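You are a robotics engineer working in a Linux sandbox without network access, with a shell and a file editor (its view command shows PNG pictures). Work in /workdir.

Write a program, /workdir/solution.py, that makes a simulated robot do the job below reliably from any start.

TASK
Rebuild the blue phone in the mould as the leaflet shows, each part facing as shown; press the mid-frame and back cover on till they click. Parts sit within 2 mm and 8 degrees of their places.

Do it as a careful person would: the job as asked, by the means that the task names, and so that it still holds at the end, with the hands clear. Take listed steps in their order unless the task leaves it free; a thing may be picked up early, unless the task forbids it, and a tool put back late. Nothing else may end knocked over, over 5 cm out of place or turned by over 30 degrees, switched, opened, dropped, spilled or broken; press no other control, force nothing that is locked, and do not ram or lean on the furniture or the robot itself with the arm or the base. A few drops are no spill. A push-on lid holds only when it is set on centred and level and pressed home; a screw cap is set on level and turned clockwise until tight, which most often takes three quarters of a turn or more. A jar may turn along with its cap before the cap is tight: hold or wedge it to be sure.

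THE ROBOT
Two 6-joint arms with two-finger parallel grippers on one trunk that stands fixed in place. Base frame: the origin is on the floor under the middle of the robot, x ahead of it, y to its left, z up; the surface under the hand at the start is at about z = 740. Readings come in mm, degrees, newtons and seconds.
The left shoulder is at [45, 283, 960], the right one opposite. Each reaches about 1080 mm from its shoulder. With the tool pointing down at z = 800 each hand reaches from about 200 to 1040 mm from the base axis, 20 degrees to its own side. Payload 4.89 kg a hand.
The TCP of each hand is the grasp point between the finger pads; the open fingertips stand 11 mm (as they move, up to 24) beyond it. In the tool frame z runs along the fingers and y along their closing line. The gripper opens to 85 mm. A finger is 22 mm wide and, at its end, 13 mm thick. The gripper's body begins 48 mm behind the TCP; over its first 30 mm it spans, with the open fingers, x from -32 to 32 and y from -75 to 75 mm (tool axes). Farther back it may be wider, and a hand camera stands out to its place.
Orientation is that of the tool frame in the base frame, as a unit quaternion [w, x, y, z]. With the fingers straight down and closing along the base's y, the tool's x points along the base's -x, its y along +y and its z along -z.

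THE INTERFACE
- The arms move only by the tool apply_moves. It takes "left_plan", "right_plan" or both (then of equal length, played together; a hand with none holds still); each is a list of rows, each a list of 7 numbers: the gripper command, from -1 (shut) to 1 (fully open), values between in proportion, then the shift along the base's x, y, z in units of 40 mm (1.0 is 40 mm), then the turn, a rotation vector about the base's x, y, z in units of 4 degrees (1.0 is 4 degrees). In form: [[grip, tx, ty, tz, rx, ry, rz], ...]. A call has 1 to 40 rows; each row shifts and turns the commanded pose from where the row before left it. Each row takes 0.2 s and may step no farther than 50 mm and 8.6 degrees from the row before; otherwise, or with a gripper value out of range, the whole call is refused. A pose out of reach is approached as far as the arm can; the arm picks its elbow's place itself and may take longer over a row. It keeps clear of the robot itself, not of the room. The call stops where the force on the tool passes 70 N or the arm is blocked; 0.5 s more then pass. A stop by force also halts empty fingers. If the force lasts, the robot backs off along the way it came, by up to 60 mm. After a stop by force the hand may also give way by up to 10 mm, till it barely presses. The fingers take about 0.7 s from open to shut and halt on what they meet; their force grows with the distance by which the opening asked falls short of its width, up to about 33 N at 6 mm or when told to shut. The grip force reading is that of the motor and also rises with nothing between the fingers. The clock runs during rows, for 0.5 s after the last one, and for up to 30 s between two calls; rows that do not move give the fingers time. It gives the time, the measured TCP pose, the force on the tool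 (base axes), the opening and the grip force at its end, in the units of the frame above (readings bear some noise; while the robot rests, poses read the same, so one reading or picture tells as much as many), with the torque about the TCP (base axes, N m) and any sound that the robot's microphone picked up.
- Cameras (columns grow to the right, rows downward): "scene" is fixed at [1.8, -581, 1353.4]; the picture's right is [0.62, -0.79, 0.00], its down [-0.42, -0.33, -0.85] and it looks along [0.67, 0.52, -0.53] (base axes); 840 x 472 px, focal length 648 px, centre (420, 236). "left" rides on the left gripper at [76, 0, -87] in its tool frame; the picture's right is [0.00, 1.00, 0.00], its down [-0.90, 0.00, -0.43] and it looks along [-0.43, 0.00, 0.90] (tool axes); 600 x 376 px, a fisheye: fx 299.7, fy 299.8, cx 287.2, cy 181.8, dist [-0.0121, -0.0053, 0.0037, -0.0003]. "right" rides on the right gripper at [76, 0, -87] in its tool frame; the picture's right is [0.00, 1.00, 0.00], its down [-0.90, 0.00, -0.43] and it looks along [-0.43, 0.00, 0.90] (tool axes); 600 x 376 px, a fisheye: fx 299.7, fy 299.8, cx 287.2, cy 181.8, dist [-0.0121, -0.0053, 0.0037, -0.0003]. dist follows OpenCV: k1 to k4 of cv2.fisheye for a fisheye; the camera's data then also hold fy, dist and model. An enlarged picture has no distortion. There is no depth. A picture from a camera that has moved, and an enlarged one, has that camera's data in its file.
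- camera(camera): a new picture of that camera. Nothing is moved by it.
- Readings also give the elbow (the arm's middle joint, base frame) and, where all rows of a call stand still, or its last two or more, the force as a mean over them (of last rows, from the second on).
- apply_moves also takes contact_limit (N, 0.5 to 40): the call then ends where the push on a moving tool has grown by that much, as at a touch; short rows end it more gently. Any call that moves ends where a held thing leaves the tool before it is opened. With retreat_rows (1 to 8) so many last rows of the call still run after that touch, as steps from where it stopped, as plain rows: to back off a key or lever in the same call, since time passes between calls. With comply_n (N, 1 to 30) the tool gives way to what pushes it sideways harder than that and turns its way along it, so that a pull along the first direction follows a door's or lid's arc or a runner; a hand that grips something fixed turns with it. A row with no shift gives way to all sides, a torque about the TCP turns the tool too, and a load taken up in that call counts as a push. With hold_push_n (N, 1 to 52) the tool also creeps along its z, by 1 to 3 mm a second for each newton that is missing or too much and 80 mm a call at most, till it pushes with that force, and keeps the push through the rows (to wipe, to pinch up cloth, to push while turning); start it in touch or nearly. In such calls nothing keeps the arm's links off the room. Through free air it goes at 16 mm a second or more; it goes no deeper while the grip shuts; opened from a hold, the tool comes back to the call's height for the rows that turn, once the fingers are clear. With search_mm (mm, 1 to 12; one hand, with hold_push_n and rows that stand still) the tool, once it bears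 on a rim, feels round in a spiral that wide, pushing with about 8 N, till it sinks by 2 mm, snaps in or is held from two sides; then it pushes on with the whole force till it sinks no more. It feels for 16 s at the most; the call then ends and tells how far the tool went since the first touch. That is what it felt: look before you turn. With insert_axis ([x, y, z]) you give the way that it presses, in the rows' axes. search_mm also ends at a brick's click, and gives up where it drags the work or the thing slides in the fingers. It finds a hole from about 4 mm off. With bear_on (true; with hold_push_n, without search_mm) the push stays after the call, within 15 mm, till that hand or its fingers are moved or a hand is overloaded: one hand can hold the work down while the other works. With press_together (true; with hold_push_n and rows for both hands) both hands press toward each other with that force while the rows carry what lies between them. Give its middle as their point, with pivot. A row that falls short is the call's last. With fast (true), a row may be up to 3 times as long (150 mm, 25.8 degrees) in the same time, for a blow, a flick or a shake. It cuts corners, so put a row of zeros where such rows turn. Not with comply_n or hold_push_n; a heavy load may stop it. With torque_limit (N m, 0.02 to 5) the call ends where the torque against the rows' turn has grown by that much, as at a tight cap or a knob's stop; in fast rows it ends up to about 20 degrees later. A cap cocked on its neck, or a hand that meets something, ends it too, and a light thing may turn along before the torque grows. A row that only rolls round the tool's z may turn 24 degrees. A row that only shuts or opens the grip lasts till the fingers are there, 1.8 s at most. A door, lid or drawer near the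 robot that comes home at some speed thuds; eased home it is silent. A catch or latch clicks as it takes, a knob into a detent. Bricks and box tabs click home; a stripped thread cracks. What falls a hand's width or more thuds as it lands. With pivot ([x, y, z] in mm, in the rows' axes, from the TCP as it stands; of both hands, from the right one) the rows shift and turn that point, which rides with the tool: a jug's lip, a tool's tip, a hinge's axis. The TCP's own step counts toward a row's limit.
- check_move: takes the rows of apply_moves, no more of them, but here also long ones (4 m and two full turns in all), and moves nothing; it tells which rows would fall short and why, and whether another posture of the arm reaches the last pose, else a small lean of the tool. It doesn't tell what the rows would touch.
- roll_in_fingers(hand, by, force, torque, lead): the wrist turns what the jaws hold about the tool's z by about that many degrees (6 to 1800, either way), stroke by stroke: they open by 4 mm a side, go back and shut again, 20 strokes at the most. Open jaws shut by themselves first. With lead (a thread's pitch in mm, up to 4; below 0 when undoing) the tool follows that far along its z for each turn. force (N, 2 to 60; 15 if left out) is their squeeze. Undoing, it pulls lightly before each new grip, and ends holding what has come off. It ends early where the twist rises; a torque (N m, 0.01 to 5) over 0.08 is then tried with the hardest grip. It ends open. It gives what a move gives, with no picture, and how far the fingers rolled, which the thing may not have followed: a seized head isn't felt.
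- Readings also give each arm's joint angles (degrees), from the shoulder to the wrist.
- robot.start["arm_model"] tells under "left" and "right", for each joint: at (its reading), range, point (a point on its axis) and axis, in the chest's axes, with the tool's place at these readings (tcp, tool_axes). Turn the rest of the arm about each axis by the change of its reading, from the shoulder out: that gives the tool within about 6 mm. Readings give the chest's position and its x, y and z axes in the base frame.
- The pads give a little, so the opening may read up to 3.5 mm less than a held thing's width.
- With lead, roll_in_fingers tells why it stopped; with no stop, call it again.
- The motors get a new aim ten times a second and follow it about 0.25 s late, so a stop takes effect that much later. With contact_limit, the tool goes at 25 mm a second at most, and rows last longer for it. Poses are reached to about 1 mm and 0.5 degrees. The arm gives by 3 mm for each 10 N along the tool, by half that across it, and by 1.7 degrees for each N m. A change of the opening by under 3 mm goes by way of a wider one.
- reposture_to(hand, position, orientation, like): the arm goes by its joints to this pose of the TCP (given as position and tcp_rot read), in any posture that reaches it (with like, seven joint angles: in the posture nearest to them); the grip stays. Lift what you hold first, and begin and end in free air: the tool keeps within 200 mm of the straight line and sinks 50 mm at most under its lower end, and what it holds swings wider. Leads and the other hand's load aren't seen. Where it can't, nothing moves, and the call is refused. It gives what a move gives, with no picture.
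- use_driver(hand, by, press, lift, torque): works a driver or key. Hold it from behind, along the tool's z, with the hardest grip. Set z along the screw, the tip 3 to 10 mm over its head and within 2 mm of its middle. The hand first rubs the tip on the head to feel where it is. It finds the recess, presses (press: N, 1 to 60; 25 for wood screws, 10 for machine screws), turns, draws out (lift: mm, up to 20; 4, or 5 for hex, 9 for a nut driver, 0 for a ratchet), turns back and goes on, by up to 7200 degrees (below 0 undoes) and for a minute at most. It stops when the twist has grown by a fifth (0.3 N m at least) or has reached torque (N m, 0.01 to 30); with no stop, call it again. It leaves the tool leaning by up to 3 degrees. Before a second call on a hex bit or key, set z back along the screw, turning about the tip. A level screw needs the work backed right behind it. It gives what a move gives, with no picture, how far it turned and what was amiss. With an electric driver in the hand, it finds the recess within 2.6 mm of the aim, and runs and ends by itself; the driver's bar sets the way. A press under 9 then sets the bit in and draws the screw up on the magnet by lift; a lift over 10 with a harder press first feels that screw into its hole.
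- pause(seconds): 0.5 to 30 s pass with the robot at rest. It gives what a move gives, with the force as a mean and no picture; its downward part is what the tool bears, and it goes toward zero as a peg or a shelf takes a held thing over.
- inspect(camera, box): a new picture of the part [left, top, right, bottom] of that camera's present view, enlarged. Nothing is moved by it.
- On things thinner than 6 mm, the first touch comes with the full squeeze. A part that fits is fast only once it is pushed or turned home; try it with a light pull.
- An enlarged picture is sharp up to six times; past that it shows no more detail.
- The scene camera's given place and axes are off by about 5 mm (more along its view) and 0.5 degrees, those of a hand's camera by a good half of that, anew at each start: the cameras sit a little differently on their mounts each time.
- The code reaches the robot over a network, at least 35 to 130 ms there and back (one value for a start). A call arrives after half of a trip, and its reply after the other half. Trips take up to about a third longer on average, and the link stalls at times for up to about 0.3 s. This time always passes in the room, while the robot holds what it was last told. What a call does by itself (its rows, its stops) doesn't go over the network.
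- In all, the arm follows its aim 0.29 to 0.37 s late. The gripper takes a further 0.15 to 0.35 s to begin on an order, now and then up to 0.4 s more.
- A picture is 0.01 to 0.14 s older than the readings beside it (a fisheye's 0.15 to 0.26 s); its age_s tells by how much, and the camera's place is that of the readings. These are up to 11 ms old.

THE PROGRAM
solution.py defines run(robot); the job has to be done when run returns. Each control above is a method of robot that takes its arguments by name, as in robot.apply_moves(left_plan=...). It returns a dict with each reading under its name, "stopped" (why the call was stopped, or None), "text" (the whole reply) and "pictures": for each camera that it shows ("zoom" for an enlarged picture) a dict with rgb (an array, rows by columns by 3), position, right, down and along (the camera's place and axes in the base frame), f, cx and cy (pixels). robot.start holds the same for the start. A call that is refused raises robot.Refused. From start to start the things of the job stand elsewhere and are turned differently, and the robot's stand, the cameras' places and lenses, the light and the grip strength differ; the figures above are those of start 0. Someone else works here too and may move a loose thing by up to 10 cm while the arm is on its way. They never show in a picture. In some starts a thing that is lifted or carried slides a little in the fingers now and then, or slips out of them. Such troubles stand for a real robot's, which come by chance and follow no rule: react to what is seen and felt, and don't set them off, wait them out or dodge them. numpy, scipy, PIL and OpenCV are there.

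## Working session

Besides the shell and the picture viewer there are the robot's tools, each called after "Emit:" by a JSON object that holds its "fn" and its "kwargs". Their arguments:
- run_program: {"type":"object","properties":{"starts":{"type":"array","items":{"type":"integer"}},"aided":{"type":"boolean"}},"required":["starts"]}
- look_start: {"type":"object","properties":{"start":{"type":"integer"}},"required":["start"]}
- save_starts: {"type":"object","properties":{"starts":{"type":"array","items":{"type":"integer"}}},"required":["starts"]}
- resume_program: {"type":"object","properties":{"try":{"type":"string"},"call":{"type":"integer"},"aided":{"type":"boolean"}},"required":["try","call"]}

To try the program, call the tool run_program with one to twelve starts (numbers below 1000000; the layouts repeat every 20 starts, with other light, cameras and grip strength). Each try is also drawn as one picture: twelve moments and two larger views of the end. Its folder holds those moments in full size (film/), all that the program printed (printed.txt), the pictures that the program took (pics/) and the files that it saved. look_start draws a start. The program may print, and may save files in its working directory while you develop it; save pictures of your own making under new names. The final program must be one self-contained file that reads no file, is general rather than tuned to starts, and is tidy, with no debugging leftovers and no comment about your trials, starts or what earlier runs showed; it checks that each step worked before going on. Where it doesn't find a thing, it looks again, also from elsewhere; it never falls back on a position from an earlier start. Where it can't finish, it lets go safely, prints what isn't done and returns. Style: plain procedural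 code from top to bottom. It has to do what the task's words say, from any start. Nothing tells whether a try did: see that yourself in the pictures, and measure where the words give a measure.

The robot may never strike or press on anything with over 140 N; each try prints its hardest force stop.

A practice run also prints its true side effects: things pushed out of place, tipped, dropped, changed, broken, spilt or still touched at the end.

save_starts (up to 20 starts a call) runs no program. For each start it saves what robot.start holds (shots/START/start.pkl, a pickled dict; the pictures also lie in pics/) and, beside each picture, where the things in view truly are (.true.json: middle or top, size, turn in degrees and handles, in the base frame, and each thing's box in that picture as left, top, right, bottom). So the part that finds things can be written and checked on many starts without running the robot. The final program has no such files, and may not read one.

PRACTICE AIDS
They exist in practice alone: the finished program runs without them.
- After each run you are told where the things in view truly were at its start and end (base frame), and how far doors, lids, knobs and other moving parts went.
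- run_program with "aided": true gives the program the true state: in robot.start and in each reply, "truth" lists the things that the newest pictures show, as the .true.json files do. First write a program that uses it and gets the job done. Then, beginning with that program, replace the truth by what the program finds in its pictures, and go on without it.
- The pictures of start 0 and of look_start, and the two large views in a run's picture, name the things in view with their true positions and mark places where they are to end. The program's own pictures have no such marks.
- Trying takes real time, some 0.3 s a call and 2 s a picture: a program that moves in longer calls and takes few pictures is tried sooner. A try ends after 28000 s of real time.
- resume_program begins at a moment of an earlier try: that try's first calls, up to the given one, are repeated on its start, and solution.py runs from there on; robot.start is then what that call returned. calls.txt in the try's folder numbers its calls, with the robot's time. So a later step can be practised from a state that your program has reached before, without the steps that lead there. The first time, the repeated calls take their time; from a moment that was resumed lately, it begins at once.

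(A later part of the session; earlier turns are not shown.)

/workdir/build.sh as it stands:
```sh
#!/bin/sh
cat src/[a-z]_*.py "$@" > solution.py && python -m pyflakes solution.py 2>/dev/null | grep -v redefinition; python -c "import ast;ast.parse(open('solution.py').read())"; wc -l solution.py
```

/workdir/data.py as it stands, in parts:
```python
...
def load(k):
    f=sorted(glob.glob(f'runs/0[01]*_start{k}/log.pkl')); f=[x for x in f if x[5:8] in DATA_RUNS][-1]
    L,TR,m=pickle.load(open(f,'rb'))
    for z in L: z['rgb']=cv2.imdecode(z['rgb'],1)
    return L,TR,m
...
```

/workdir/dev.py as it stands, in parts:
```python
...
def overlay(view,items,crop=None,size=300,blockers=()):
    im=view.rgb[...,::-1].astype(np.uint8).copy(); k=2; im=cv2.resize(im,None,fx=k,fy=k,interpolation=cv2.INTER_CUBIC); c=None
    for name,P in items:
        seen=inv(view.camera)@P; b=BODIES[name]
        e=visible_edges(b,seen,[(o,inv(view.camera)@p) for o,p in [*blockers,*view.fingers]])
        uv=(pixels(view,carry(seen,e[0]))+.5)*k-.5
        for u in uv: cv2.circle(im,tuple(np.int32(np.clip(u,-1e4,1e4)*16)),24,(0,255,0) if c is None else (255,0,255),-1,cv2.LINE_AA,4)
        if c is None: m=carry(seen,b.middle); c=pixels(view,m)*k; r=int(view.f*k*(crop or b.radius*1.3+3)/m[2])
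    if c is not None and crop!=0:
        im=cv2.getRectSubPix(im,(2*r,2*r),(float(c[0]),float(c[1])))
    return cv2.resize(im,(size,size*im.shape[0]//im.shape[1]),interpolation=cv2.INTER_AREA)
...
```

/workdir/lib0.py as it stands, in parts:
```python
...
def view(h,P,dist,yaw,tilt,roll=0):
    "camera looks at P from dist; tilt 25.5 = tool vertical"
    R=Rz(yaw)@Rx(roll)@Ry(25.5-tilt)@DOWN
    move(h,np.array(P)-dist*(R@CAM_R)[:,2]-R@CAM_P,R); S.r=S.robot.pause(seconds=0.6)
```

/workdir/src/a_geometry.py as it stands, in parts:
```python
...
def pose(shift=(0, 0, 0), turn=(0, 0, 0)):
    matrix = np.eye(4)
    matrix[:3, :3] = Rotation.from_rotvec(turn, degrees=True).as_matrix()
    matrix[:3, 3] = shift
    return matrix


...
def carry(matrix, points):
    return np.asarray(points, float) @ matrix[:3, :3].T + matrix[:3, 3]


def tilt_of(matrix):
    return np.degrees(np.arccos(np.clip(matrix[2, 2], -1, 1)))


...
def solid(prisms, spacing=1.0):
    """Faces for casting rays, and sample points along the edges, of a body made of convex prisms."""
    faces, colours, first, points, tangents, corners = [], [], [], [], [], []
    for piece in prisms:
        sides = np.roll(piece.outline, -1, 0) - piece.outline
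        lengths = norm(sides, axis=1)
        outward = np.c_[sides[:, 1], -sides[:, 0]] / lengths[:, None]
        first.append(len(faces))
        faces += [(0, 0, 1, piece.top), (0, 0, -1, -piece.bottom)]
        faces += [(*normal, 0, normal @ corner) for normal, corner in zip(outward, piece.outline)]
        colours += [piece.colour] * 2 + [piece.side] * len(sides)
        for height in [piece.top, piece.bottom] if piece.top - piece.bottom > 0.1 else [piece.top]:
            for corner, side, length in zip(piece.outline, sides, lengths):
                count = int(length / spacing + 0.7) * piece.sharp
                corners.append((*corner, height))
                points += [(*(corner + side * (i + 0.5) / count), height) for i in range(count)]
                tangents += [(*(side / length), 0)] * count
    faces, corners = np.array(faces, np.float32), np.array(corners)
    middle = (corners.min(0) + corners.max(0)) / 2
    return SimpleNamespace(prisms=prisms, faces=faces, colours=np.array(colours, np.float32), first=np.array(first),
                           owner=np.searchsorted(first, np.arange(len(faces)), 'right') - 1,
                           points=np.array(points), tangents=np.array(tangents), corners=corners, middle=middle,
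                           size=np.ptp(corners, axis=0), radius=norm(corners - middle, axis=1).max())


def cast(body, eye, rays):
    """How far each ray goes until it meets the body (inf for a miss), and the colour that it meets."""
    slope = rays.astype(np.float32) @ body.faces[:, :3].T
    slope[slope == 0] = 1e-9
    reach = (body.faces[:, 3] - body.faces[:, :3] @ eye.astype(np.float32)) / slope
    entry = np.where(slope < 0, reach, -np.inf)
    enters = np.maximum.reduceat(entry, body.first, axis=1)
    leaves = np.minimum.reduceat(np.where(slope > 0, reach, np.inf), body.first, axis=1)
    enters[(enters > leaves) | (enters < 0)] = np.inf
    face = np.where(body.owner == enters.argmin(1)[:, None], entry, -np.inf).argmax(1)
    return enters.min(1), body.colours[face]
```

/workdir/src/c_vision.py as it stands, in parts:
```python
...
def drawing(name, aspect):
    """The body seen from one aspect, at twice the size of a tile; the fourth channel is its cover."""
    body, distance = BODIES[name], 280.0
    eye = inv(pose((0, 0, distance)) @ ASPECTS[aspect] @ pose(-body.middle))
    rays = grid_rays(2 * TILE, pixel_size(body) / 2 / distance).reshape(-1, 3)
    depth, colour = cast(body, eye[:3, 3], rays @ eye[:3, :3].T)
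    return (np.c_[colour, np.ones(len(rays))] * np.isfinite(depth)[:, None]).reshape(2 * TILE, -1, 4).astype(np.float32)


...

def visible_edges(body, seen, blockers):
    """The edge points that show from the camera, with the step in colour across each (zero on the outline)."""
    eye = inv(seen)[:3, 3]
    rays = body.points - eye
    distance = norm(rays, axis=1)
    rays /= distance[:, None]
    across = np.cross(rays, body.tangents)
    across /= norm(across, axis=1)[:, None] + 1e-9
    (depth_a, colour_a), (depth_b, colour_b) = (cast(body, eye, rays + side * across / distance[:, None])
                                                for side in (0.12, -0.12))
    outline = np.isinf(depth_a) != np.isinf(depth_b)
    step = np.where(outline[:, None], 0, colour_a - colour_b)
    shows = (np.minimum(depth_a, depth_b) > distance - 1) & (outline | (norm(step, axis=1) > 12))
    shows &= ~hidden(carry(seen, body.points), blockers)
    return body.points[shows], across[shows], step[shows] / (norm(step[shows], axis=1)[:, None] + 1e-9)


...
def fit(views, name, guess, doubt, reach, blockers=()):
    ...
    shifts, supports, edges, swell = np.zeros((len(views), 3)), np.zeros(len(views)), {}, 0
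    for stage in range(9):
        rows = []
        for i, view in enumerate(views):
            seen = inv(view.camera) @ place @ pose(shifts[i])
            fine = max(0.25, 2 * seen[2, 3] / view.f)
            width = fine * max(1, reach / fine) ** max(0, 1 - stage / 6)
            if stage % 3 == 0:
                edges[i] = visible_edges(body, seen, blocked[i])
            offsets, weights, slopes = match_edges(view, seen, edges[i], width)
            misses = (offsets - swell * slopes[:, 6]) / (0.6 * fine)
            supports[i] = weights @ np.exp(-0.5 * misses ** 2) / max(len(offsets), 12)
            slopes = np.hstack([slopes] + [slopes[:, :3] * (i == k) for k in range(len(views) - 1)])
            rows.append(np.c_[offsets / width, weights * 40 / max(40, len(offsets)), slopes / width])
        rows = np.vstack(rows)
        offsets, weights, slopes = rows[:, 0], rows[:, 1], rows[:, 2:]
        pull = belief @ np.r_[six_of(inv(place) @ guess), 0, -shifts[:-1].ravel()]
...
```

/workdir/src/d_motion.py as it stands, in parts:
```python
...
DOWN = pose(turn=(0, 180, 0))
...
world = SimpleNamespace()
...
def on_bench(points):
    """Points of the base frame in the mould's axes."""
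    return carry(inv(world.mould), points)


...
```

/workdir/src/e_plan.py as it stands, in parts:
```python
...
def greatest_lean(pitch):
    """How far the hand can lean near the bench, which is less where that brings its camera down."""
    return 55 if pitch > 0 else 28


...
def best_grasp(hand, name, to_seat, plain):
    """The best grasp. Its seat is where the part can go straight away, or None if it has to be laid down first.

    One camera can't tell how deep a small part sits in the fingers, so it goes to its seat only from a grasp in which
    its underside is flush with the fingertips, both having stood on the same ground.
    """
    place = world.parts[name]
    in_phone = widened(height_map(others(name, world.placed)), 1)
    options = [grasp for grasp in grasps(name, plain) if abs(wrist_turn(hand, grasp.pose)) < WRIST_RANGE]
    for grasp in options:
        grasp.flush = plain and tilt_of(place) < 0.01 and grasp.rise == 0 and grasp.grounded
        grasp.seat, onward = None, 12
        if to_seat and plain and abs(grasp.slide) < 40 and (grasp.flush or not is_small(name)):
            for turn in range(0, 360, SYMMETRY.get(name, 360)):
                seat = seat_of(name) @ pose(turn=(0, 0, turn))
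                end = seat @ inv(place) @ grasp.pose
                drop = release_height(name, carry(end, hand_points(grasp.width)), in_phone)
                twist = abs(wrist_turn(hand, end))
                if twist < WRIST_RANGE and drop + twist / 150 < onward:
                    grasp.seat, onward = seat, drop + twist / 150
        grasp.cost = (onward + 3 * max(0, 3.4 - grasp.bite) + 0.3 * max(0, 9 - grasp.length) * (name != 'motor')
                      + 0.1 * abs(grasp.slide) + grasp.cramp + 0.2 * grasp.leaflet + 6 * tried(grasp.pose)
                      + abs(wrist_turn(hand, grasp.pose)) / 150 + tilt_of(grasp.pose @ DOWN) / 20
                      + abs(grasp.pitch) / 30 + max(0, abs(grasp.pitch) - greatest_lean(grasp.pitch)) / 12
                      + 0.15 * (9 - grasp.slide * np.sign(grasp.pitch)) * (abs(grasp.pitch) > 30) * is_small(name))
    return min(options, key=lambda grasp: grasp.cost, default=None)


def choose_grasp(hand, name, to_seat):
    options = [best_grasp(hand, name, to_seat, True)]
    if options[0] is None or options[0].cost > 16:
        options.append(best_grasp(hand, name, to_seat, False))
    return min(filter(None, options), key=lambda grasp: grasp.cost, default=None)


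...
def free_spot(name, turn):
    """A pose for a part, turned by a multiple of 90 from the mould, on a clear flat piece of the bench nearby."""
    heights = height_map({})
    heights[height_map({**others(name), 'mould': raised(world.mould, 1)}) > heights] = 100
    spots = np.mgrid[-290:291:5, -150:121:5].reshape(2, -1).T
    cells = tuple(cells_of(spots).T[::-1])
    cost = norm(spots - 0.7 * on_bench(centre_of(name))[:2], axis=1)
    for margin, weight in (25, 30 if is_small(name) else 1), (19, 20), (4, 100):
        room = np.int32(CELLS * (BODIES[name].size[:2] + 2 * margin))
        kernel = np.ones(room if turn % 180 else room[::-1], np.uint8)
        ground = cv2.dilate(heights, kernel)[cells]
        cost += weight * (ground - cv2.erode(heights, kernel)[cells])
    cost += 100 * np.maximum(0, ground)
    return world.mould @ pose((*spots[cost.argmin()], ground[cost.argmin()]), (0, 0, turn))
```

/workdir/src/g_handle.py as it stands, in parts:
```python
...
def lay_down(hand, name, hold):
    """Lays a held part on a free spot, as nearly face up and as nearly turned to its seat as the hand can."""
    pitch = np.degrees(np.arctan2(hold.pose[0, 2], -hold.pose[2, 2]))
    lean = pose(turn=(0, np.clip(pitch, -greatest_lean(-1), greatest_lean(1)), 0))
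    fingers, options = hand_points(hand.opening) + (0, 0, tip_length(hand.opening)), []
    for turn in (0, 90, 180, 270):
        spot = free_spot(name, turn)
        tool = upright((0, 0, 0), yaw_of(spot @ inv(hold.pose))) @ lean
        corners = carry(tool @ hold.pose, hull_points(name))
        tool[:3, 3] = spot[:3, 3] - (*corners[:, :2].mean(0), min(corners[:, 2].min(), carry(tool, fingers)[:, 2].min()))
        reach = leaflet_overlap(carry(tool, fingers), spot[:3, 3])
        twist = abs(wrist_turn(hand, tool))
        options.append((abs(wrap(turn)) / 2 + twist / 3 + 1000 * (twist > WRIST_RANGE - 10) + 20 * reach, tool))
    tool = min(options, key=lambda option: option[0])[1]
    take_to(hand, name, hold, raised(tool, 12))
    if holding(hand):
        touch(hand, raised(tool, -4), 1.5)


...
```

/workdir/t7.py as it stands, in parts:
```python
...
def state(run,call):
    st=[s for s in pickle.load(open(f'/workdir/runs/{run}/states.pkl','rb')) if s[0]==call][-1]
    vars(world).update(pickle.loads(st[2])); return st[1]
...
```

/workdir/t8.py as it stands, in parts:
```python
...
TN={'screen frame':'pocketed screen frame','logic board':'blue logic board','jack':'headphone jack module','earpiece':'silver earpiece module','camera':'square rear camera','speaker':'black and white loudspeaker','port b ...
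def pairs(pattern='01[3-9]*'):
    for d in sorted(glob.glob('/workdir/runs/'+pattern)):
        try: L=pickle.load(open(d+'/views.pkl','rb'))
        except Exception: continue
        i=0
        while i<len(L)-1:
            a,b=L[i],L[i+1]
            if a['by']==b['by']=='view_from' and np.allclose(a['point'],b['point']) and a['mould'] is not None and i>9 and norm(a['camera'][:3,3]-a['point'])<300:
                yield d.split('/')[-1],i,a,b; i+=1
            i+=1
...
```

View /workdir/v/a.png

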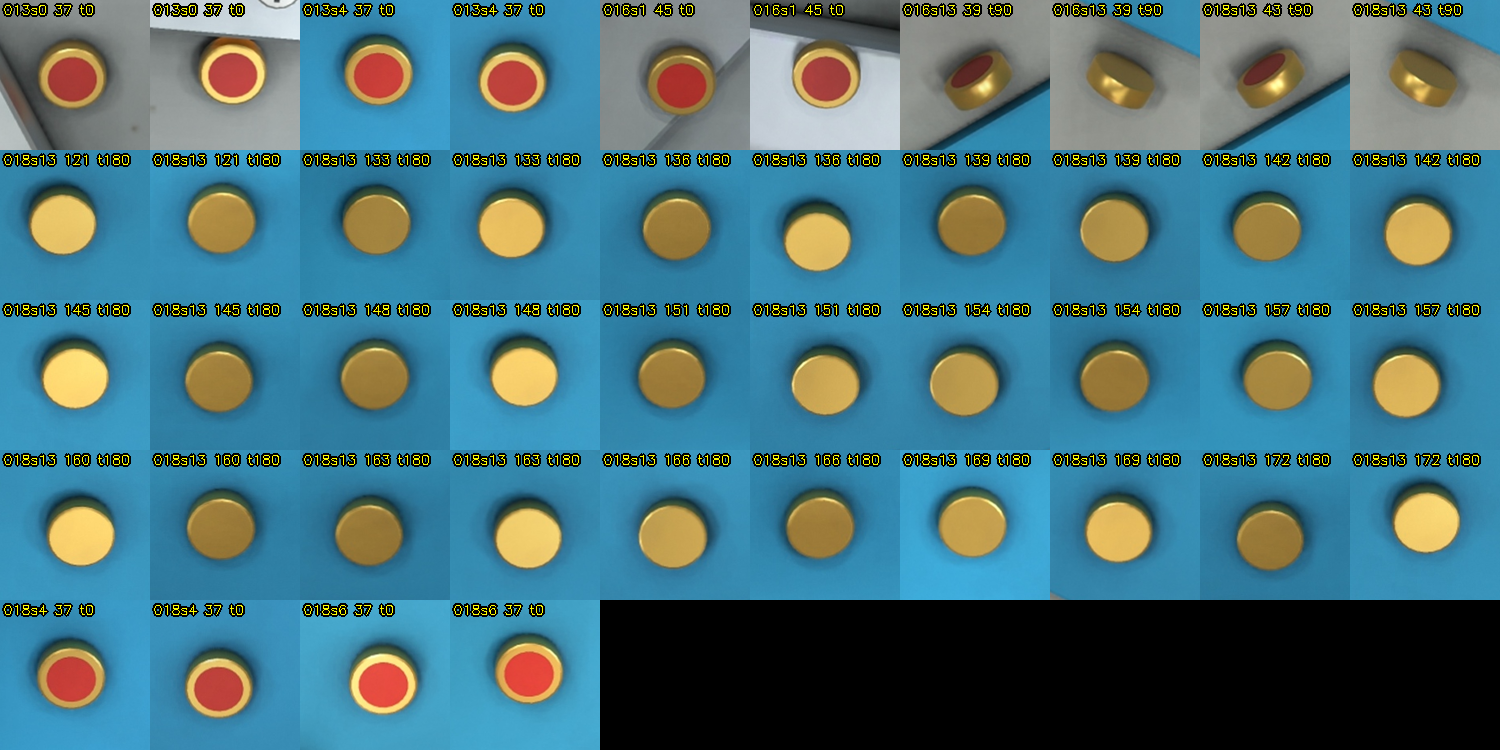

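```bash
cd /workdir && python - <<'E'
import re
def sub(f,a,b):
    s=open(f).read(); assert s.count(a)==1,(f,a,s.count(a)); open(f,'w').write(s.replace(a,b))
A='src/a_geometry.py'; C='src/c_vision.py'; P='src/e_plan.py'; G='src/g_handle.py'
sub(A,"colours += [piece.colour] * 2 + [piece.side] * len(sides)","colours += [piece.colour, 0.6 * np.array(piece.colour)] + [piece.side] * len(sides)")
sub(A,'''def cast(body, eye, rays):
    """How far each ray goes until it meets the body (inf for a miss), and the colour that it meets."""
''','''def cast(body, eye, rays, up=(0, 0, 1)):
    """How far each ray goes until it meets the body (inf for a miss), and the colour that it meets, lit from up."""
    light = (1.5 + (body.faces[:, :3] @ up).clip(0)) / (1.5 + body.faces[:, 2].clip(0))
''')
sub(A,"return enters.min(1), body.colours[face]","return enters.min(1), np.float32(light[:, None] * body.colours)[face]")
sub(C,"depth, colour = cast(body, eye[:3, 3], rays @ eye[:3, :3].T)\n    return (np.c_","up = -eye[:3, 2] if eye[2, 2] > -0.6 else (0, 0, 1)\n    depth, colour = cast(body, eye[:3, 3], rays @ eye[:3, :3].T, up)\n    return (np.c_")
sub(C,"def visible_edges(body, seen, blockers):","def visible_edges(view, body, seen, blockers):")
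sub(C,"    eye = inv(seen)[:3, 3]\n    rays = body.points - eye","    eye, up = inv(seen)[:3, 3], (view.camera @ seen)[2, :3]\n    rays = body.points - eye")
sub(C,"rays + side * across / distance[:, None])\n","rays + side * across / distance[:, None], up)\n")
sub(C,"visible_edges(body, seen, blocked[i])","visible_edges(view, body, seen, blocked[i])")
sub(C,"depth, colour = cast(body, eye[:3, 3], rays @ eye[:3, :3].T)\n    shows","depth, colour = cast(body, eye[:3, 3], rays @ eye[:3, :3].T, (view.camera @ seen)[2, :3])\n    shows")
sub('dev.py',"visible_edges(b,seen,","visible_edges(view,b,seen,")
sub(P,'''tilt_of(grasp.pose @ DOWN) / 20
                      + abs(grasp.pitch) / 30 + max(0, abs(grasp.pitch) - greatest_lean(grasp.pitch)) / 12
''','''tilt_of(grasp.pose @ DOWN) / 15
                      + max(0, abs(grasp.pitch) - greatest_lean(grasp.pitch) - 40) / 4
''')
sub(P,"np.mgrid[-290:291:5,","np.mgrid[-320:321:5,")
sub(G,'''        tool[:3, 3] = spot[:3, 3] - (*corners[:, :2].mean(0), min(corners[:, 2].min(), carry(tool, fingers)[:, 2].min()))
''','''        lowest = np.r_[corners, carry(tool, fingers)][:, 2].min()
        tool[:3, 3] = spot[:3, 3] - (*corners[:, :2].mean(0), lowest)
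''')
E
cat > t10.py <<'E'
from t7 import *
for run,call in [('018_start13',307),('018_start13',364)]:
    n=state(run,call); world.failed=[]
    g=choose_grasp(world.hand,n,True); print(n,tilt_of(world.parts[n]),{k:round(float(v),1) for k,v in vars(g).items() if k not in('pose','seat')},tilt_of(g.pose@DOWN))
for s in pickle.load(open('runs/018_start6/states.pkl','rb'))[:3]:
    n=state('018_start6',s[0]); print(n,[on_bench(free_spot(n,t)[:3,3]) for t in (0,90)])
E
python t10.py; sed -i "s/def pairs(pattern='01\[3-9\]\*')/def pairs(pattern='0[1-9][3-9]*')/" t8.py; python t8.py motor | awk 'NR<=14 || /merit/'
```

```text
motor 90.55688110528767 {'width': 9.5, 'pitch': 90.0, 'slide': 8.8, 'rise': 0.0, 'bite': 4.0, 'length': 0.0, 'grounded': 1.0, 'cramp': 0.0, 'leaflet': 0.0, 'flush': 0.0, 'cost': 13.9} 5.131863038309474
motor 177.79211724507553 {'width': 9.5, 'pitch': 150.0, 'slide': -9.0, 'rise': 1.0, 'bite': 3.8, 'length': 3.2, 'grounded': 1.0, 'cramp': 0.0, 'leaflet': 0.0, 'flush': 0.0, 'cost': 31.4} 27.808279973965167
screen frame [array([310.,   0.,  -9.]), array([ 155., -135.,   -9.])]
screen frame [array([310.,   0.,  -9.]), array([ 155., -135.,   -9.])]
screen frame [array([310.,   0.,  -9.]), array([ 155., -135.,   -9.])]
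013_start0 37 s0.75 c0.82 m1.57 [-0.7 -0.4 -0.6] dyaw -148 tilt 2/0
013_start4 37 s0.79 c0.73 m1.53 [-1.3 -1.1  0.8] dyaw 113 tilt 2/0
016_start1 45 s0.86 c0.83 m1.69 [-0.1  0.9  1.2] dyaw -85 tilt 0/0
016_start1 50 s0.81 c0.69 m1.50 [ 1.7 -0.  -2.3] dyaw 161 tilt 1/0
016_start13 39 s0.51 c0.66 m1.17 [-0.6  0.   2.3] dyaw -92 tilt 91/90
016_start19 37 s0.75 c0.88 m1.63 [ 0.2 -0.4 -2.6] dyaw -58 tilt 3/0
016_start2 37 s0.82 c0.72 m1.54 [0.8 0.3 0.2] dyaw 108 tilt 2/0
016_start3 37 s0.73 c0.86 m1.59 [-0.3 -2.  -1. ] dyaw 2 tilt 5/0
016_start8 37 s0.79 c0.67 m1.46 [ 0.6 -1.7 -0.5] dyaw 90 tilt 1/0
018_start13 43 s0.53 c0.67 m1.19 [0.1 0.1 1.3] dyaw -90 tilt 90/90
018_start13 121 s0.76 c0.32 m1.09 [-0.   0.2 -1.1] dyaw 14 tilt 178/180
018_start13 133 s0.77 c0.28 m1.06 [-1.3 -0.9 -0.4] dyaw -106 tilt 179/180
018_start13 136 s0.80 c0.26 m1.05 [0.2 1.1 0.9] dyaw 61 tilt 178/180
018_start13 139 s0.58 c0.23 m0.81 [-1.3 -0.4  2.3] dyaw -155 tilt 151/180
merit min/mean/max 0.81 1.3 1.74
```

```bash
cd /workdir && ./build.sh tail_dev.py && awk 'length>120{print FILENAME": "FNR}' src/*.py
```

```text
1473 solution.py
src/b_models.py: 17
```

Emit:
{"fn": "run_program", "kwargs": {"starts": [13,6,9,10,11,12], "aided": true}}

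```text
start 13: the program ran to its end; ended at 1014 s after 512 calls; force stops 0; side effects: none; picture: runs/022_start13/film.png
truly, at the start (base frame, mm): pocketed screen frame middle [369.0, -158.0, 745.0], turned -6.0 degrees; blue logic board middle [391.0, 56.0, 751.0], turned -129.0 degrees; headphone jack module middle [440.0, -241.0, 745.0], turned 5.0 degrees; silver earpiece module middle [444.0, 17.0, 742.0], turned 48.0 degrees; square rear camera middle [466.0, -82.0, 752.0], turned -133.0 degrees; black and white loudspeaker middle [532.0, -259.0, 745.0], turned -94.0 degrees; green port board middle [358.0, -339.0, 742.0], turned -99.0 degrees; round vibration motor middle [568.0, -315.0, 745.0], turned 0.0 degrees; yellow-banded battery middle [345.0, 167.0, 748.0], turned -132.0 degrees; small mid-frame middle [454.0, 236.0, 749.0], turned -174.0 degrees; blue back cover middle [578.0, 188.0, 750.0], turned -94.0 degrees; label middle [371.0, -490.0, 815.0], turned -90.0 degrees; label feeder middle [411.0, -490.0, 777.0], turned -90.0 degrees; orange narrow plug middle [427.0, 368.0, 743.0], turned -90.0 degrees; leaflet middle [775.0, -59.0, 873.0], turned -88.0 degrees; orange wide plug middle [427.0, 432.0, 744.0], turned -90.0 degrees
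truly, at the end (base frame, mm): pocketed screen frame middle [490.0, -50.0, 759.0], turned -90.0 degrees; blue logic board middle [518.0, -50.0, 761.0], turned -90.0 degrees; headphone jack module middle [540.0, -30.0, 761.0], turned -90.0 degrees; silver earpiece module middle [542.0, -50.0, 761.0], turned -90.0 degrees; square rear camera middle [541.0, -69.0, 762.0], turned -90.0 degrees; black and white loudspeaker middle [442.0, -33.0, 761.0], turned -90.0 degrees; green port board middle [443.0, -52.0, 761.0], turned -90.0 degrees; round vibration motor middle [440.0, -70.0, 761.0], turned -148.0 degrees; yellow-banded battery middle [478.0, -50.0, 761.0], turned -90.0 degrees; small mid-frame middle [490.0, -50.0, 762.0], turned -90.0 degrees; blue back cover middle [490.0, -50.0, 763.0], turned -90.0 degrees; label middle [371.0, -490.0, 815.0], turned -90.0 degrees; label feeder middle [411.0, -490.0, 777.0], turned -90.0 degrees; mailer left back ear middle [429.0, -690.0, 741.0], turned to 0.0 degrees (shut 90.0, open 0.0); mailer left inner wall middle [345.0, -618.0, 741.0], turned to 0.0 degrees (shut 90.0, open 0.0); white narrow plug middle [427.0, 498.0, 743.0], turned -90.0 degrees
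truly, parts that move: mailer left back ear turns from 90 (shut) to 0 (open) degrees: 0 at the start, 0 to 0 on the way, 0 at the end; mailer left inner wall turns from 90 (shut) to 0 (open) degrees: 0 at the start, 0 to 0 on the way, 0 at the end; mailer left wall top turns from 90 (shut) to 0 (open) degrees: 0 at the start, 0 to 0 on the way, 0 at the end; mailer left lid wing turns from 90 (shut) to 0 (open) degrees: 0 at the start, 0 to 0 on the way, 0 at the end
The phone is rebuilt.
calls 512 views 193 cpu 217

start 6: the program ran to its end; ended at 839 s after 444 calls; force stops 0; side effects: none; picture: runs/022_start6/film.png
truly, at the start (base frame, mm): pocketed screen frame middle [698.0, -17.0, 748.0], turned -177.0 degrees; blue logic board middle [580.0, -76.0, 744.0], turned -24.0 degrees; headphone jack module middle [463.0, -293.0, 742.0], turned 47.0 degrees; silver earpiece module middle [591.0, -196.0, 745.0], turned 81.0 degrees; square rear camera middle [679.0, -213.0, 746.0], turned -116.0 degrees; black and white loudspeaker middle [458.0, -57.0, 742.0], turned 5.0 degrees; green port board middle [690.0, -308.0, 742.0], turned -29.0 degrees; round vibration motor middle [592.0, -141.0, 745.0], turned 52.0 degrees; yellow-banded battery middle [712.0, 87.0, 752.0], turned 74.0 degrees; small mid-frame middle [482.0, 214.0, 749.0], turned 10.0 degrees; blue back cover middle [481.0, 102.0, 750.0], turned -93.0 degrees; label middle [471.0, -440.0, 815.0], turned -90.0 degrees; label feeder middle [511.0, -440.0, 777.0], turned -90.0 degrees; mailer left inner wall middle [445.0, -568.0, 741.0], turned to 0.0 degrees (shut 90.0, open 0.0); mailer left wall top middle [445.0, -600.0, 741.0], turned to 0.0 degrees (shut 90.0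, open 0.0); mailer left outer wall middle [445.0, -632.0, 741.0], turned to -0.0 degrees (shut 90.0, open 0.0)
truly, at the end (base frame, mm): pocketed screen frame middle [590.0, 1.0, 759.0], turned -90.0 degrees; blue logic board middle [617.0, 1.0, 761.0], turned -90.0 degrees; headphone jack module middle [639.0, 21.0, 761.0], turned -90.0 degrees; silver earpiece module middle [641.0, 1.0, 761.0], turned 90.0 degrees; square rear camera middle [640.0, -18.0, 762.0], turned -90.0 degrees; black and white loudspeaker middle [542.0, 18.0, 761.0], turned 89.0 degrees; green port board middle [542.0, -2.0, 761.0], turned -90.0 degrees; yellow-banded battery middle [577.0, 1.0, 761.0], turned -90.0 degrees; small mid-frame middle [590.0, 1.0, 762.0], turned -90.0 degrees; blue back cover middle [590.0, 1.0, 763.0], turned -90.0 degrees; label middle [471.0, -440.0, 815.0], turned -90.0 degrees; mailer left wall top middle [445.0, -600.0, 741.0], turned to 0.0 degrees (shut 90.0, open 0.0); mailer left inner wall middle [445.0, -568.0, 741.0], turned to 0.0 degrees (shut 90.0, open 0.0); mailer left outer wall middle [445.0, -632.0, 741.0], turned to -0.0 degrees (shut 90.0, open 0.0); mailer left back ear middle [529.0, -640.0, 741.0], turned to 0.0 degrees (shut 90.0, open 0.0); label feeder middle [511.0, -440.0, 777.0], turned -90.0 degrees
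truly, parts that move: mailer left inner wall turns from 90 (shut) to 0 (open) degrees: 0 at the start, 0 to 0 on the way, 0 at the end; mailer left wall top turns from 90 (shut) to 0 (open) degrees: 0 at the start, 0 to 0 on the way, 0 at the end; mailer left outer wall turns from 90 (shut) to 0 (open) degrees: -0 at the start, -0 to -0 on the way, -0 at the end; mailer left back ear turns from 90 (shut) to 0 (open) degrees: 0 at the start, 0 to 0 on the way, 0 at the end
The phone is rebuilt.
calls 444 views 175 cpu 143

start 9: the program ran to its end; ended at 738 s after 386 calls; force stops 0; side effects: none; picture: runs/022_start9/film.png
truly, at the start (base frame, mm): pocketed screen frame middle [405.0, 313.0, 743.0], turned -113.0 degrees; blue logic board middle [487.0, -169.0, 752.0], turned 36.0 degrees; headphone jack module middle [633.0, -189.0, 742.0], turned 0.0 degrees; silver earpiece module middle [401.0, -281.0, 742.0], turned 113.0 degrees; square rear camera middle [588.0, -156.0, 746.0], turned -43.0 degrees; black and white loudspeaker middle [645.0, -14.0, 742.0], turned -50.0 degrees; green port board middle [350.0, -193.0, 742.0], turned 126.0 degrees; round vibration motor middle [545.0, -140.0, 745.0], turned -45.0 degrees; yellow-banded battery middle [600.0, 79.0, 749.0], turned 178.0 degrees; small mid-frame middle [343.0, 99.0, 745.0], turned -173.0 degrees; blue back cover middle [468.0, 107.0, 753.0], turned -74.0 degrees; leaflet middle [774.0, -76.0, 873.0], turned -91.0 degrees; label feeder middle [411.0, -440.0, 777.0], turned -90.0 degrees; label middle [371.0, -440.0, 815.0], turned -90.0 degrees; orange narrow plug middle [427.0, 418.0, 743.0], turned -90.0 degrees; orange wide plug middle [427.0, 482.0, 744.0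], turned -90.0 degrees
truly, at the end (base frame, mm): pocketed screen frame middle [490.0, 1.0, 759.0], turned -90.0 degrees; blue logic board middle [518.0, 1.0, 761.0], turned -90.0 degrees; headphone jack module middle [540.0, 21.0, 761.0], turned -90.0 degrees; silver earpiece module middle [542.0, 1.0, 761.0], turned -90.0 degrees; square rear camera middle [540.0, -18.0, 762.0], turned -89.0 degrees; black and white loudspeaker middle [443.0, 18.0, 761.0], turned -91.0 degrees; green port board middle [443.0, -2.0, 761.0], turned -90.0 degrees; round vibration motor middle [440.0, -19.0, 761.0], turned -15.0 degrees; yellow-banded battery middle [478.0, 1.0, 761.0], turned -90.0 degrees; small mid-frame middle [490.0, 1.0, 762.0], turned -90.0 degrees; blue back cover middle [490.0, 1.0, 763.0], turned -90.0 degrees; label middle [371.0, -440.0, 815.0], turned -90.0 degrees; white narrow plug middle [427.0, 548.0, 743.0], turned -90.0 degrees; mailer left back ear middle [429.0, -640.0, 741.0], turned to 0.0 degrees (shut 90.0, open 0.0); label feeder middle [411.0, -440.0, 777.0], turned -90.0 degrees; mailer left lid wing middle [516.0, -652.0, 741.0], turned to 0.0 degrees (shut 90.0, open 0.0)
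truly, parts that move: mailer left back ear turns from 90 (shut) to 0 (open) degrees: 0 at the start, 0 to 0 on the way, 0 at the end; mailer left lid wing turns from 90 (shut) to 0 (open) degrees: 0 at the start, 0 to 0 on the way, 0 at the end; mailer left wall top turns from 90 (shut) to 0 (open) degrees: 0 at the start, 0 to 0 on the way, 0 at the end; mailer left inner wall turns from 90 (shut) to 0 (open) degrees: 0 at the start, 0 to 0 on the way, 0 at the end
The phone is rebuilt.
calls 386 views 146 cpu 121

start 10: the program ran to its end; ended at 1166 s after 524 calls; force stops 0; side effects: none; picture: runs/022_start10/film.png
truly, at the start (base frame, mm): pocketed screen frame middle [503.0, -38.0, 750.0], turned 90.0 degrees; blue logic board middle [672.0, -117.0, 742.0], turned -32.0 degrees; headphone jack module middle [459.0, -154.0, 742.0], turned 65.0 degrees; silver earpiece module middle [668.0, -60.0, 742.0], turned -57.0 degrees; square rear camera middle [524.0, -161.0, 743.0], turned 44.0 degrees; black and white loudspeaker middle [680.0, -209.0, 742.0], turned -16.0 degrees; green port board middle [558.0, 44.0, 745.0], turned 72.0 degrees; yellow-banded battery middle [401.0, 131.0, 748.0], turned -19.0 degrees; small mid-frame middle [520.0, 175.0, 745.0], turned 89.0 degrees; blue back cover middle [662.0, 114.0, 752.0], turned -166.0 degrees; orange narrow plug middle [477.0, 318.0, 743.0], turned -90.0 degrees; orange wide plug middle [477.0, 382.0, 744.0], turned -90.0 degrees; orange test lead middle [371.0, 350.0, 742.0]; white narrow plug middle [477.0, 448.0, 743.0], turned -90.0 degrees; leaflet middle [831.0, -160.0, 873.0], turned -91.0 degrees; label middle [421.0, -540.0, 815.0], turned -90.0 degrees
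truly, at the end (base frame, mm): pocketed screen frame middle [540.0, -100.0, 759.0], turned -90.0 degrees; blue logic board middle [567.0, -100.0, 761.0], turned -90.0 degrees; headphone jack module middle [589.0, -79.0, 761.0], turned -91.0 degrees; silver earpiece module middle [591.0, -100.0, 761.0], turned 90.0 degrees; square rear camera middle [589.0, -118.0, 762.0], turned -90.0 degrees; black and white loudspeaker middle [492.0, -82.0, 761.0], turned 89.0 degrees; green port board middle [492.0, -102.0, 761.0], turned -91.0 degrees; yellow-banded battery middle [527.0, -100.0, 761.0], turned -90.0 degrees; small mid-frame middle [540.0, -100.0, 762.0], turned -90.0 degrees; blue back cover middle [540.0, -100.0, 763.0], turned -90.0 degrees; label middle [421.0, -540.0, 815.0], turned -90.0 degrees; label feeder middle [461.0, -540.0, 777.0], turned -90.0 degrees; mailer left inner wall middle [395.0, -668.0, 741.0], turned to 0.0 degrees (shut 90.0, open 0.0); mailer left wall top middle [395.0, -700.0, 741.0], turned to 0.0 degrees (shut 90.0, open 0.0); mailer left back ear middle [479.0, -740.0, 741.0], turned to 0.0 degrees (shut 90.0, open 0.0); mailer left outer wall middle [395.0, -732.0, 741.0], turned to -0.0 degrees (shut 90.0, open 0.0)
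truly, parts that move: mailer left inner wall turns from 90 (shut) to 0 (open) degrees: 0 at the start, 0 to 0 on the way, 0 at the end; mailer left wall top turns from 90 (shut) to 0 (open) degrees: 0 at the start, 0 to 0 on the way, 0 at the end; mailer left back ear turns from 90 (shut) to 0 (open) degrees: 0 at the start, 0 to 0 on the way, 0 at the end; mailer left outer wall turns from 90 (shut) to 0 (open) degrees: -0 at the start, -0 to -0 on the way, -0 at the end
The phone is rebuilt.
calls 524 views 189 cpu 246

start 11: the program ran to its end; ended at 734 s after 387 calls; force stops 0; side effects: none; picture: runs/022_start11/film.png
truly, at the start (base frame, mm): pocketed screen frame middle [672.0, -68.0, 743.0], turned 174.0 degrees; blue logic board middle [397.0, -157.0, 742.0], turned 130.0 degrees; headphone jack module middle [524.0, -190.0, 745.0], turned -38.0 degrees; silver earpiece module middle [465.0, -335.0, 742.0], turned 166.0 degrees; square rear camera middle [680.0, -160.0, 743.0], turned -91.0 degrees; black and white loudspeaker middle [426.0, -10.0, 742.0], turned -106.0 degrees; green port board middle [461.0, 71.0, 745.0], turned -82.0 degrees; round vibration motor middle [410.0, -253.0, 742.0], turned 65.0 degrees; yellow-banded battery middle [685.0, 217.0, 744.0], turned 158.0 degrees; small mid-frame middle [453.0, 224.0, 745.0], turned -90.0 degrees; blue back cover middle [579.0, 64.0, 748.0], turned -175.0 degrees; label middle [421.0, -490.0, 815.0], turned -90.0 degrees; label feeder middle [461.0, -490.0, 777.0], turned -90.0 degrees; leaflet middle [837.0, 21.0, 873.0], turned -93.0 degrees; orange narrow plug middle [477.0, 368.0, 743.0], turned -90.0 degrees; orange wide plug middle [477.0, 432.0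, 744.0], turned -90.0 degrees
truly, at the end (base frame, mm): pocketed screen frame middle [540.0, -50.0, 759.0], turned -90.0 degrees; blue logic board middle [568.0, -50.0, 761.0], turned -90.0 degrees; headphone jack module middle [590.0, -30.0, 761.0], turned -90.0 degrees; silver earpiece module middle [592.0, -50.0, 761.0], turned -90.0 degrees; square rear camera middle [590.0, -69.0, 762.0], turned -88.0 degrees; black and white loudspeaker middle [493.0, -32.0, 761.0], turned -90.0 degrees; green port board middle [493.0, -52.0, 761.0], turned -90.0 degrees; round vibration motor middle [490.0, -69.0, 761.0], turned 98.0 degrees; yellow-banded battery middle [528.0, -50.0, 761.0], turned -90.0 degrees; small mid-frame middle [540.0, -50.0, 762.0], turned -90.0 degrees; blue back cover middle [540.0, -50.0, 763.0], turned -90.0 degrees; label middle [421.0, -490.0, 815.0], turned -90.0 degrees; label feeder middle [461.0, -490.0, 777.0], turned -90.0 degrees; mailer left inner wall middle [395.0, -618.0, 741.0], turned to 0.0 degrees (shut 90.0, open 0.0); mailer left wall top middle [395.0, -650.0, 741.0], turned to 0.0 degrees (shut 90.0, open 0.0); mailer left back ear middle [479.0, -690.0, 741.0], turned to 0.0 degrees (shut 90.0, open 0.0)
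truly, parts that move: mailer left inner wall turns from 90 (shut) to 0 (open) degrees: 0 at the start, 0 to 0 on the way, 0 at the end; mailer left wall top turns from 90 (shut) to 0 (open) degrees: 0 at the start, 0 to 0 on the way, 0 at the end; mailer left back ear turns from 90 (shut) to 0 (open) degrees: 0 at the start, 0 to 0 on the way, 0 at the end
The phone is rebuilt.
calls 387 views 150 cpu 117

start 12: the program ran to its end; ended at 993 s after 500 calls; force stops 0; side effects: none; picture: runs/022_start12/film.png
truly, at the start (base frame, mm): pocketed screen frame middle [391.0, 35.0, 749.0], turned 173.0 degrees; blue logic board middle [368.0, -172.0, 744.0], turned 146.0 degrees; headphone jack module middle [509.0, -292.0, 742.0], turned -126.0 degrees; silver earpiece module middle [513.0, -44.0, 751.0], turned 167.0 degrees; square rear camera middle [350.0, -114.0, 743.0], turned -20.0 degrees; black and white loudspeaker middle [487.0, -96.0, 745.0], turned -20.0 degrees; green port board middle [490.0, 33.0, 751.0], turned -2.0 degrees; round vibration motor middle [427.0, -287.0, 742.0], turned 113.0 degrees; yellow-banded battery middle [641.0, -9.0, 742.0], turned 54.0 degrees; small mid-frame middle [555.0, 132.0, 754.0], turned 113.0 degrees; blue back cover middle [623.0, 284.0, 746.0], turned 12.0 degrees; leaflet middle [792.0, -22.0, 873.0], turned -89.0 degrees; orange narrow plug middle [427.0, 418.0, 743.0], turned -90.0 degrees; orange wide plug middle [427.0, 482.0, 744.0], turned -90.0 degrees; label feeder middle [411.0, -440.0, 777.0], turned -90.0 degrees; orange test lead middle [321.0, 450.0, 742.0]
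truly, at the end (base frame, mm): pocketed screen frame middle [490.0, 0.0, 759.0], turned -90.0 degrees; blue logic board middle [518.0, 0.0, 761.0], turned -90.0 degrees; headphone jack module middle [540.0, 20.0, 761.0], turned -92.0 degrees; silver earpiece module middle [542.0, 0.0, 761.0], turned -91.0 degrees; square rear camera middle [540.0, -19.0, 762.0], turned -90.0 degrees; black and white loudspeaker middle [443.0, 17.0, 761.0], turned -90.0 degrees; green port board middle [443.0, -2.0, 761.0], turned -91.0 degrees; round vibration motor middle [439.0, -20.0, 761.0], turned 77.0 degrees; yellow-banded battery middle [478.0, 0.0, 761.0], turned -90.0 degrees; small mid-frame middle [490.0, 0.0, 762.0], turned -90.0 degrees; blue back cover middle [490.0, 0.0, 763.0], turned -90.0 degrees; label middle [371.0, -440.0, 815.0], turned -90.0 degrees; mailer left back ear middle [429.0, -640.0, 741.0], turned to 0.0 degrees (shut 90.0, open 0.0); white narrow plug middle [427.0, 548.0, 743.0], turned -90.0 degrees; label feeder middle [411.0, -440.0, 777.0], turned -90.0 degrees; mailer left lid wing middle [515.0, -652.0, 741.0], turned to 0.0 degrees (shut 90.0, open 0.0)
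truly, parts that move: mailer left back ear turns from 90 (shut) to 0 (open) degrees: 0 at the start, 0 to 0 on the way, 0 at the end; mailer left lid wing turns from 90 (shut) to 0 (open) degrees: 0 at the start, 0 to 0 on the way, 0 at the end; mailer left wall top turns from 90 (shut) to 0 (open) degrees: 0 at the start, 0 to 0 on the way, 0 at the end; mailer left inner wall turns from 90 (shut) to 0 (open) degrees: 0 at the start, 0 to 0 on the way, 0 at the end
The phone is rebuilt.
calls 500 views 189 cpu 165
```

```bash
cd /workdir && python summ.py 022; tail -qn1 runs/022_start6/log.txt runs/022_start10/log.txt
```

```text
022_start6 | scree(aside) | scree DRAG@128 | scree 4 | logic 2 | camer c c 10 | earpi 10 | jack 2 | motor 3 | port APPR@287 MISS@288 | port APPR@295 MISS@296 | port 3 | speak 2 | batte 10 ?[camera] | mid-f 4 snap | back c c 9 snap => The phone is rebuilt. calls 444 views 175 cpu 143

022_start9 | scree 3 | logic BRING1@139 | logic 6 | camer c 7 | earpi 2 | jack 3 | motor c 2 | port 2 | speak unk | speak 3 | batte 2 | mid-f 2 snap | back c 3 snap => The phone is rebuilt. calls 386 views 146 cpu 121

022_start10 ~mot ~mot ~mot | scree(aside) | scree 2 | logic 8 | camer ind unk | camer 2 | earpi 3 | jack ind DRAG@235 | jack ind unk | jack 6 | motor ind APPR@285 MISS@286 ~mot | motor ind SLIP@298 unk ~mot | motor ind unk ~mot ~mot | motor ind unk ~mot ~mot | motor ind APPR@339 MISS@340 ~mot ~mot | motor ind unk | motor 3 ?[camera] | port 2 | speak c 4 ?[camera] | batte BRING0@444 | batte 5 | mid-f 2 snap | back 2 snap => The phone is rebuilt. calls 524 views 189 cpu 246

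022_start11 | scree 2 | logic 5 | camer BRING0@160 | camer c 3 | earpi 2 | jack 2 | motor c 4 | port 9 | speak c 3 | batte 7 | mid-f 4 snap | back c 3 snap => The phone is rebuilt. calls 387 views 150 cpu 117

022_start12 | earpi(aside) SLIP@92 | port(aside) | scree(aside) | scree 9 | logic 2 | camer c BRING2@224 | camer 3 | earpi 5 | jack APPR@281 MISS@282 | jack 4 ?[jack] | motor SLIP@323 BRING0@323 ~mot ~mot | motor 3 ?[jack] | port c c 7 | speak c 4 | batte SLIP@421 unk | batte 2 | mid-f 3 snap | back c 4 snap => The phone is rebuilt. calls 500 views 189 cpu 165

022_start13 ~mot ~mot ~mot ~mot | camer(aside) NOGRASP DRAG@92 | camer(aside) NOGRASP DRAG@103 | camer(aside) ~cam ~cam | scree 5 | logic 4 | camer c 4 | earpi ind unk | earpi 3 | jack 3 ?[jack] ?[jack] | jack ind unk | jack APPR@308 MISS@309 | jack 5 | motor ind unk | motor c 4 | port 8 | speak 8 | batte 3 | mid-f 3 snap | back c 3 snap => The phone is rebuilt. calls 512 views 193 cpu 217

[444] END [('screen frame', ([590.0, 1.0, 759.0], -90.0, 0)), ('logic board', ([617.0, 1.0, 761.0], -90.0, 0)), ('camera', ([640.0, -18.0, 762.0], -90.0, 0)), ('earpiece', ([641.0, 1.0, 761.0], 90.0, 0)), ('jack', ([639.0, 21.0, 761.0], -90.0, 0)), ('motor', ([539.0, -19.0, 761.0], 15.0, 0)), ('port board', ([542.0, -2.0, 761.0], -90.0, 0)), ('speaker', ([542.0, 18.0, 761.0], 89.0, 0)), ('battery', ([577.0, 1.0, 761.0], -90.0, 0)), ('mid-frame', ([590.0, 1.0, 762.0], -90.0, 0)), ('back cover', ([590.0, 1.0, 763.0], -90.0, 0))]
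[524] END [('screen frame', ([540.0, -100.0, 759.0], -90.0, 0)), ('logic board', ([567.0, -100.0, 761.0], -90.0, 0)), ('camera', ([589.0, -118.0, 762.0], -90.0, 0)), ('earpiece', ([591.0, -100.0, 761.0], 90.0, 0)), ('jack', ([589.0, -79.0, 761.0], -91.0, 0)), ('motor', ([489.0, -119.0, 761.0], -144.0, 0)), ('port board', ([492.0, -102.0, 761.0], -91.0, 0)), ('speaker', ([492.0, -82.0, 761.0], 89.0, 0)), ('battery', ([527.0, -100.0, 761.0], -90.0, 0)), ('mid-frame', ([540.0, -100.0, 762.0], -90.0, 0)), ('back cover', ([540.0, -100.0, 763.0], -90.0, 0))]
```

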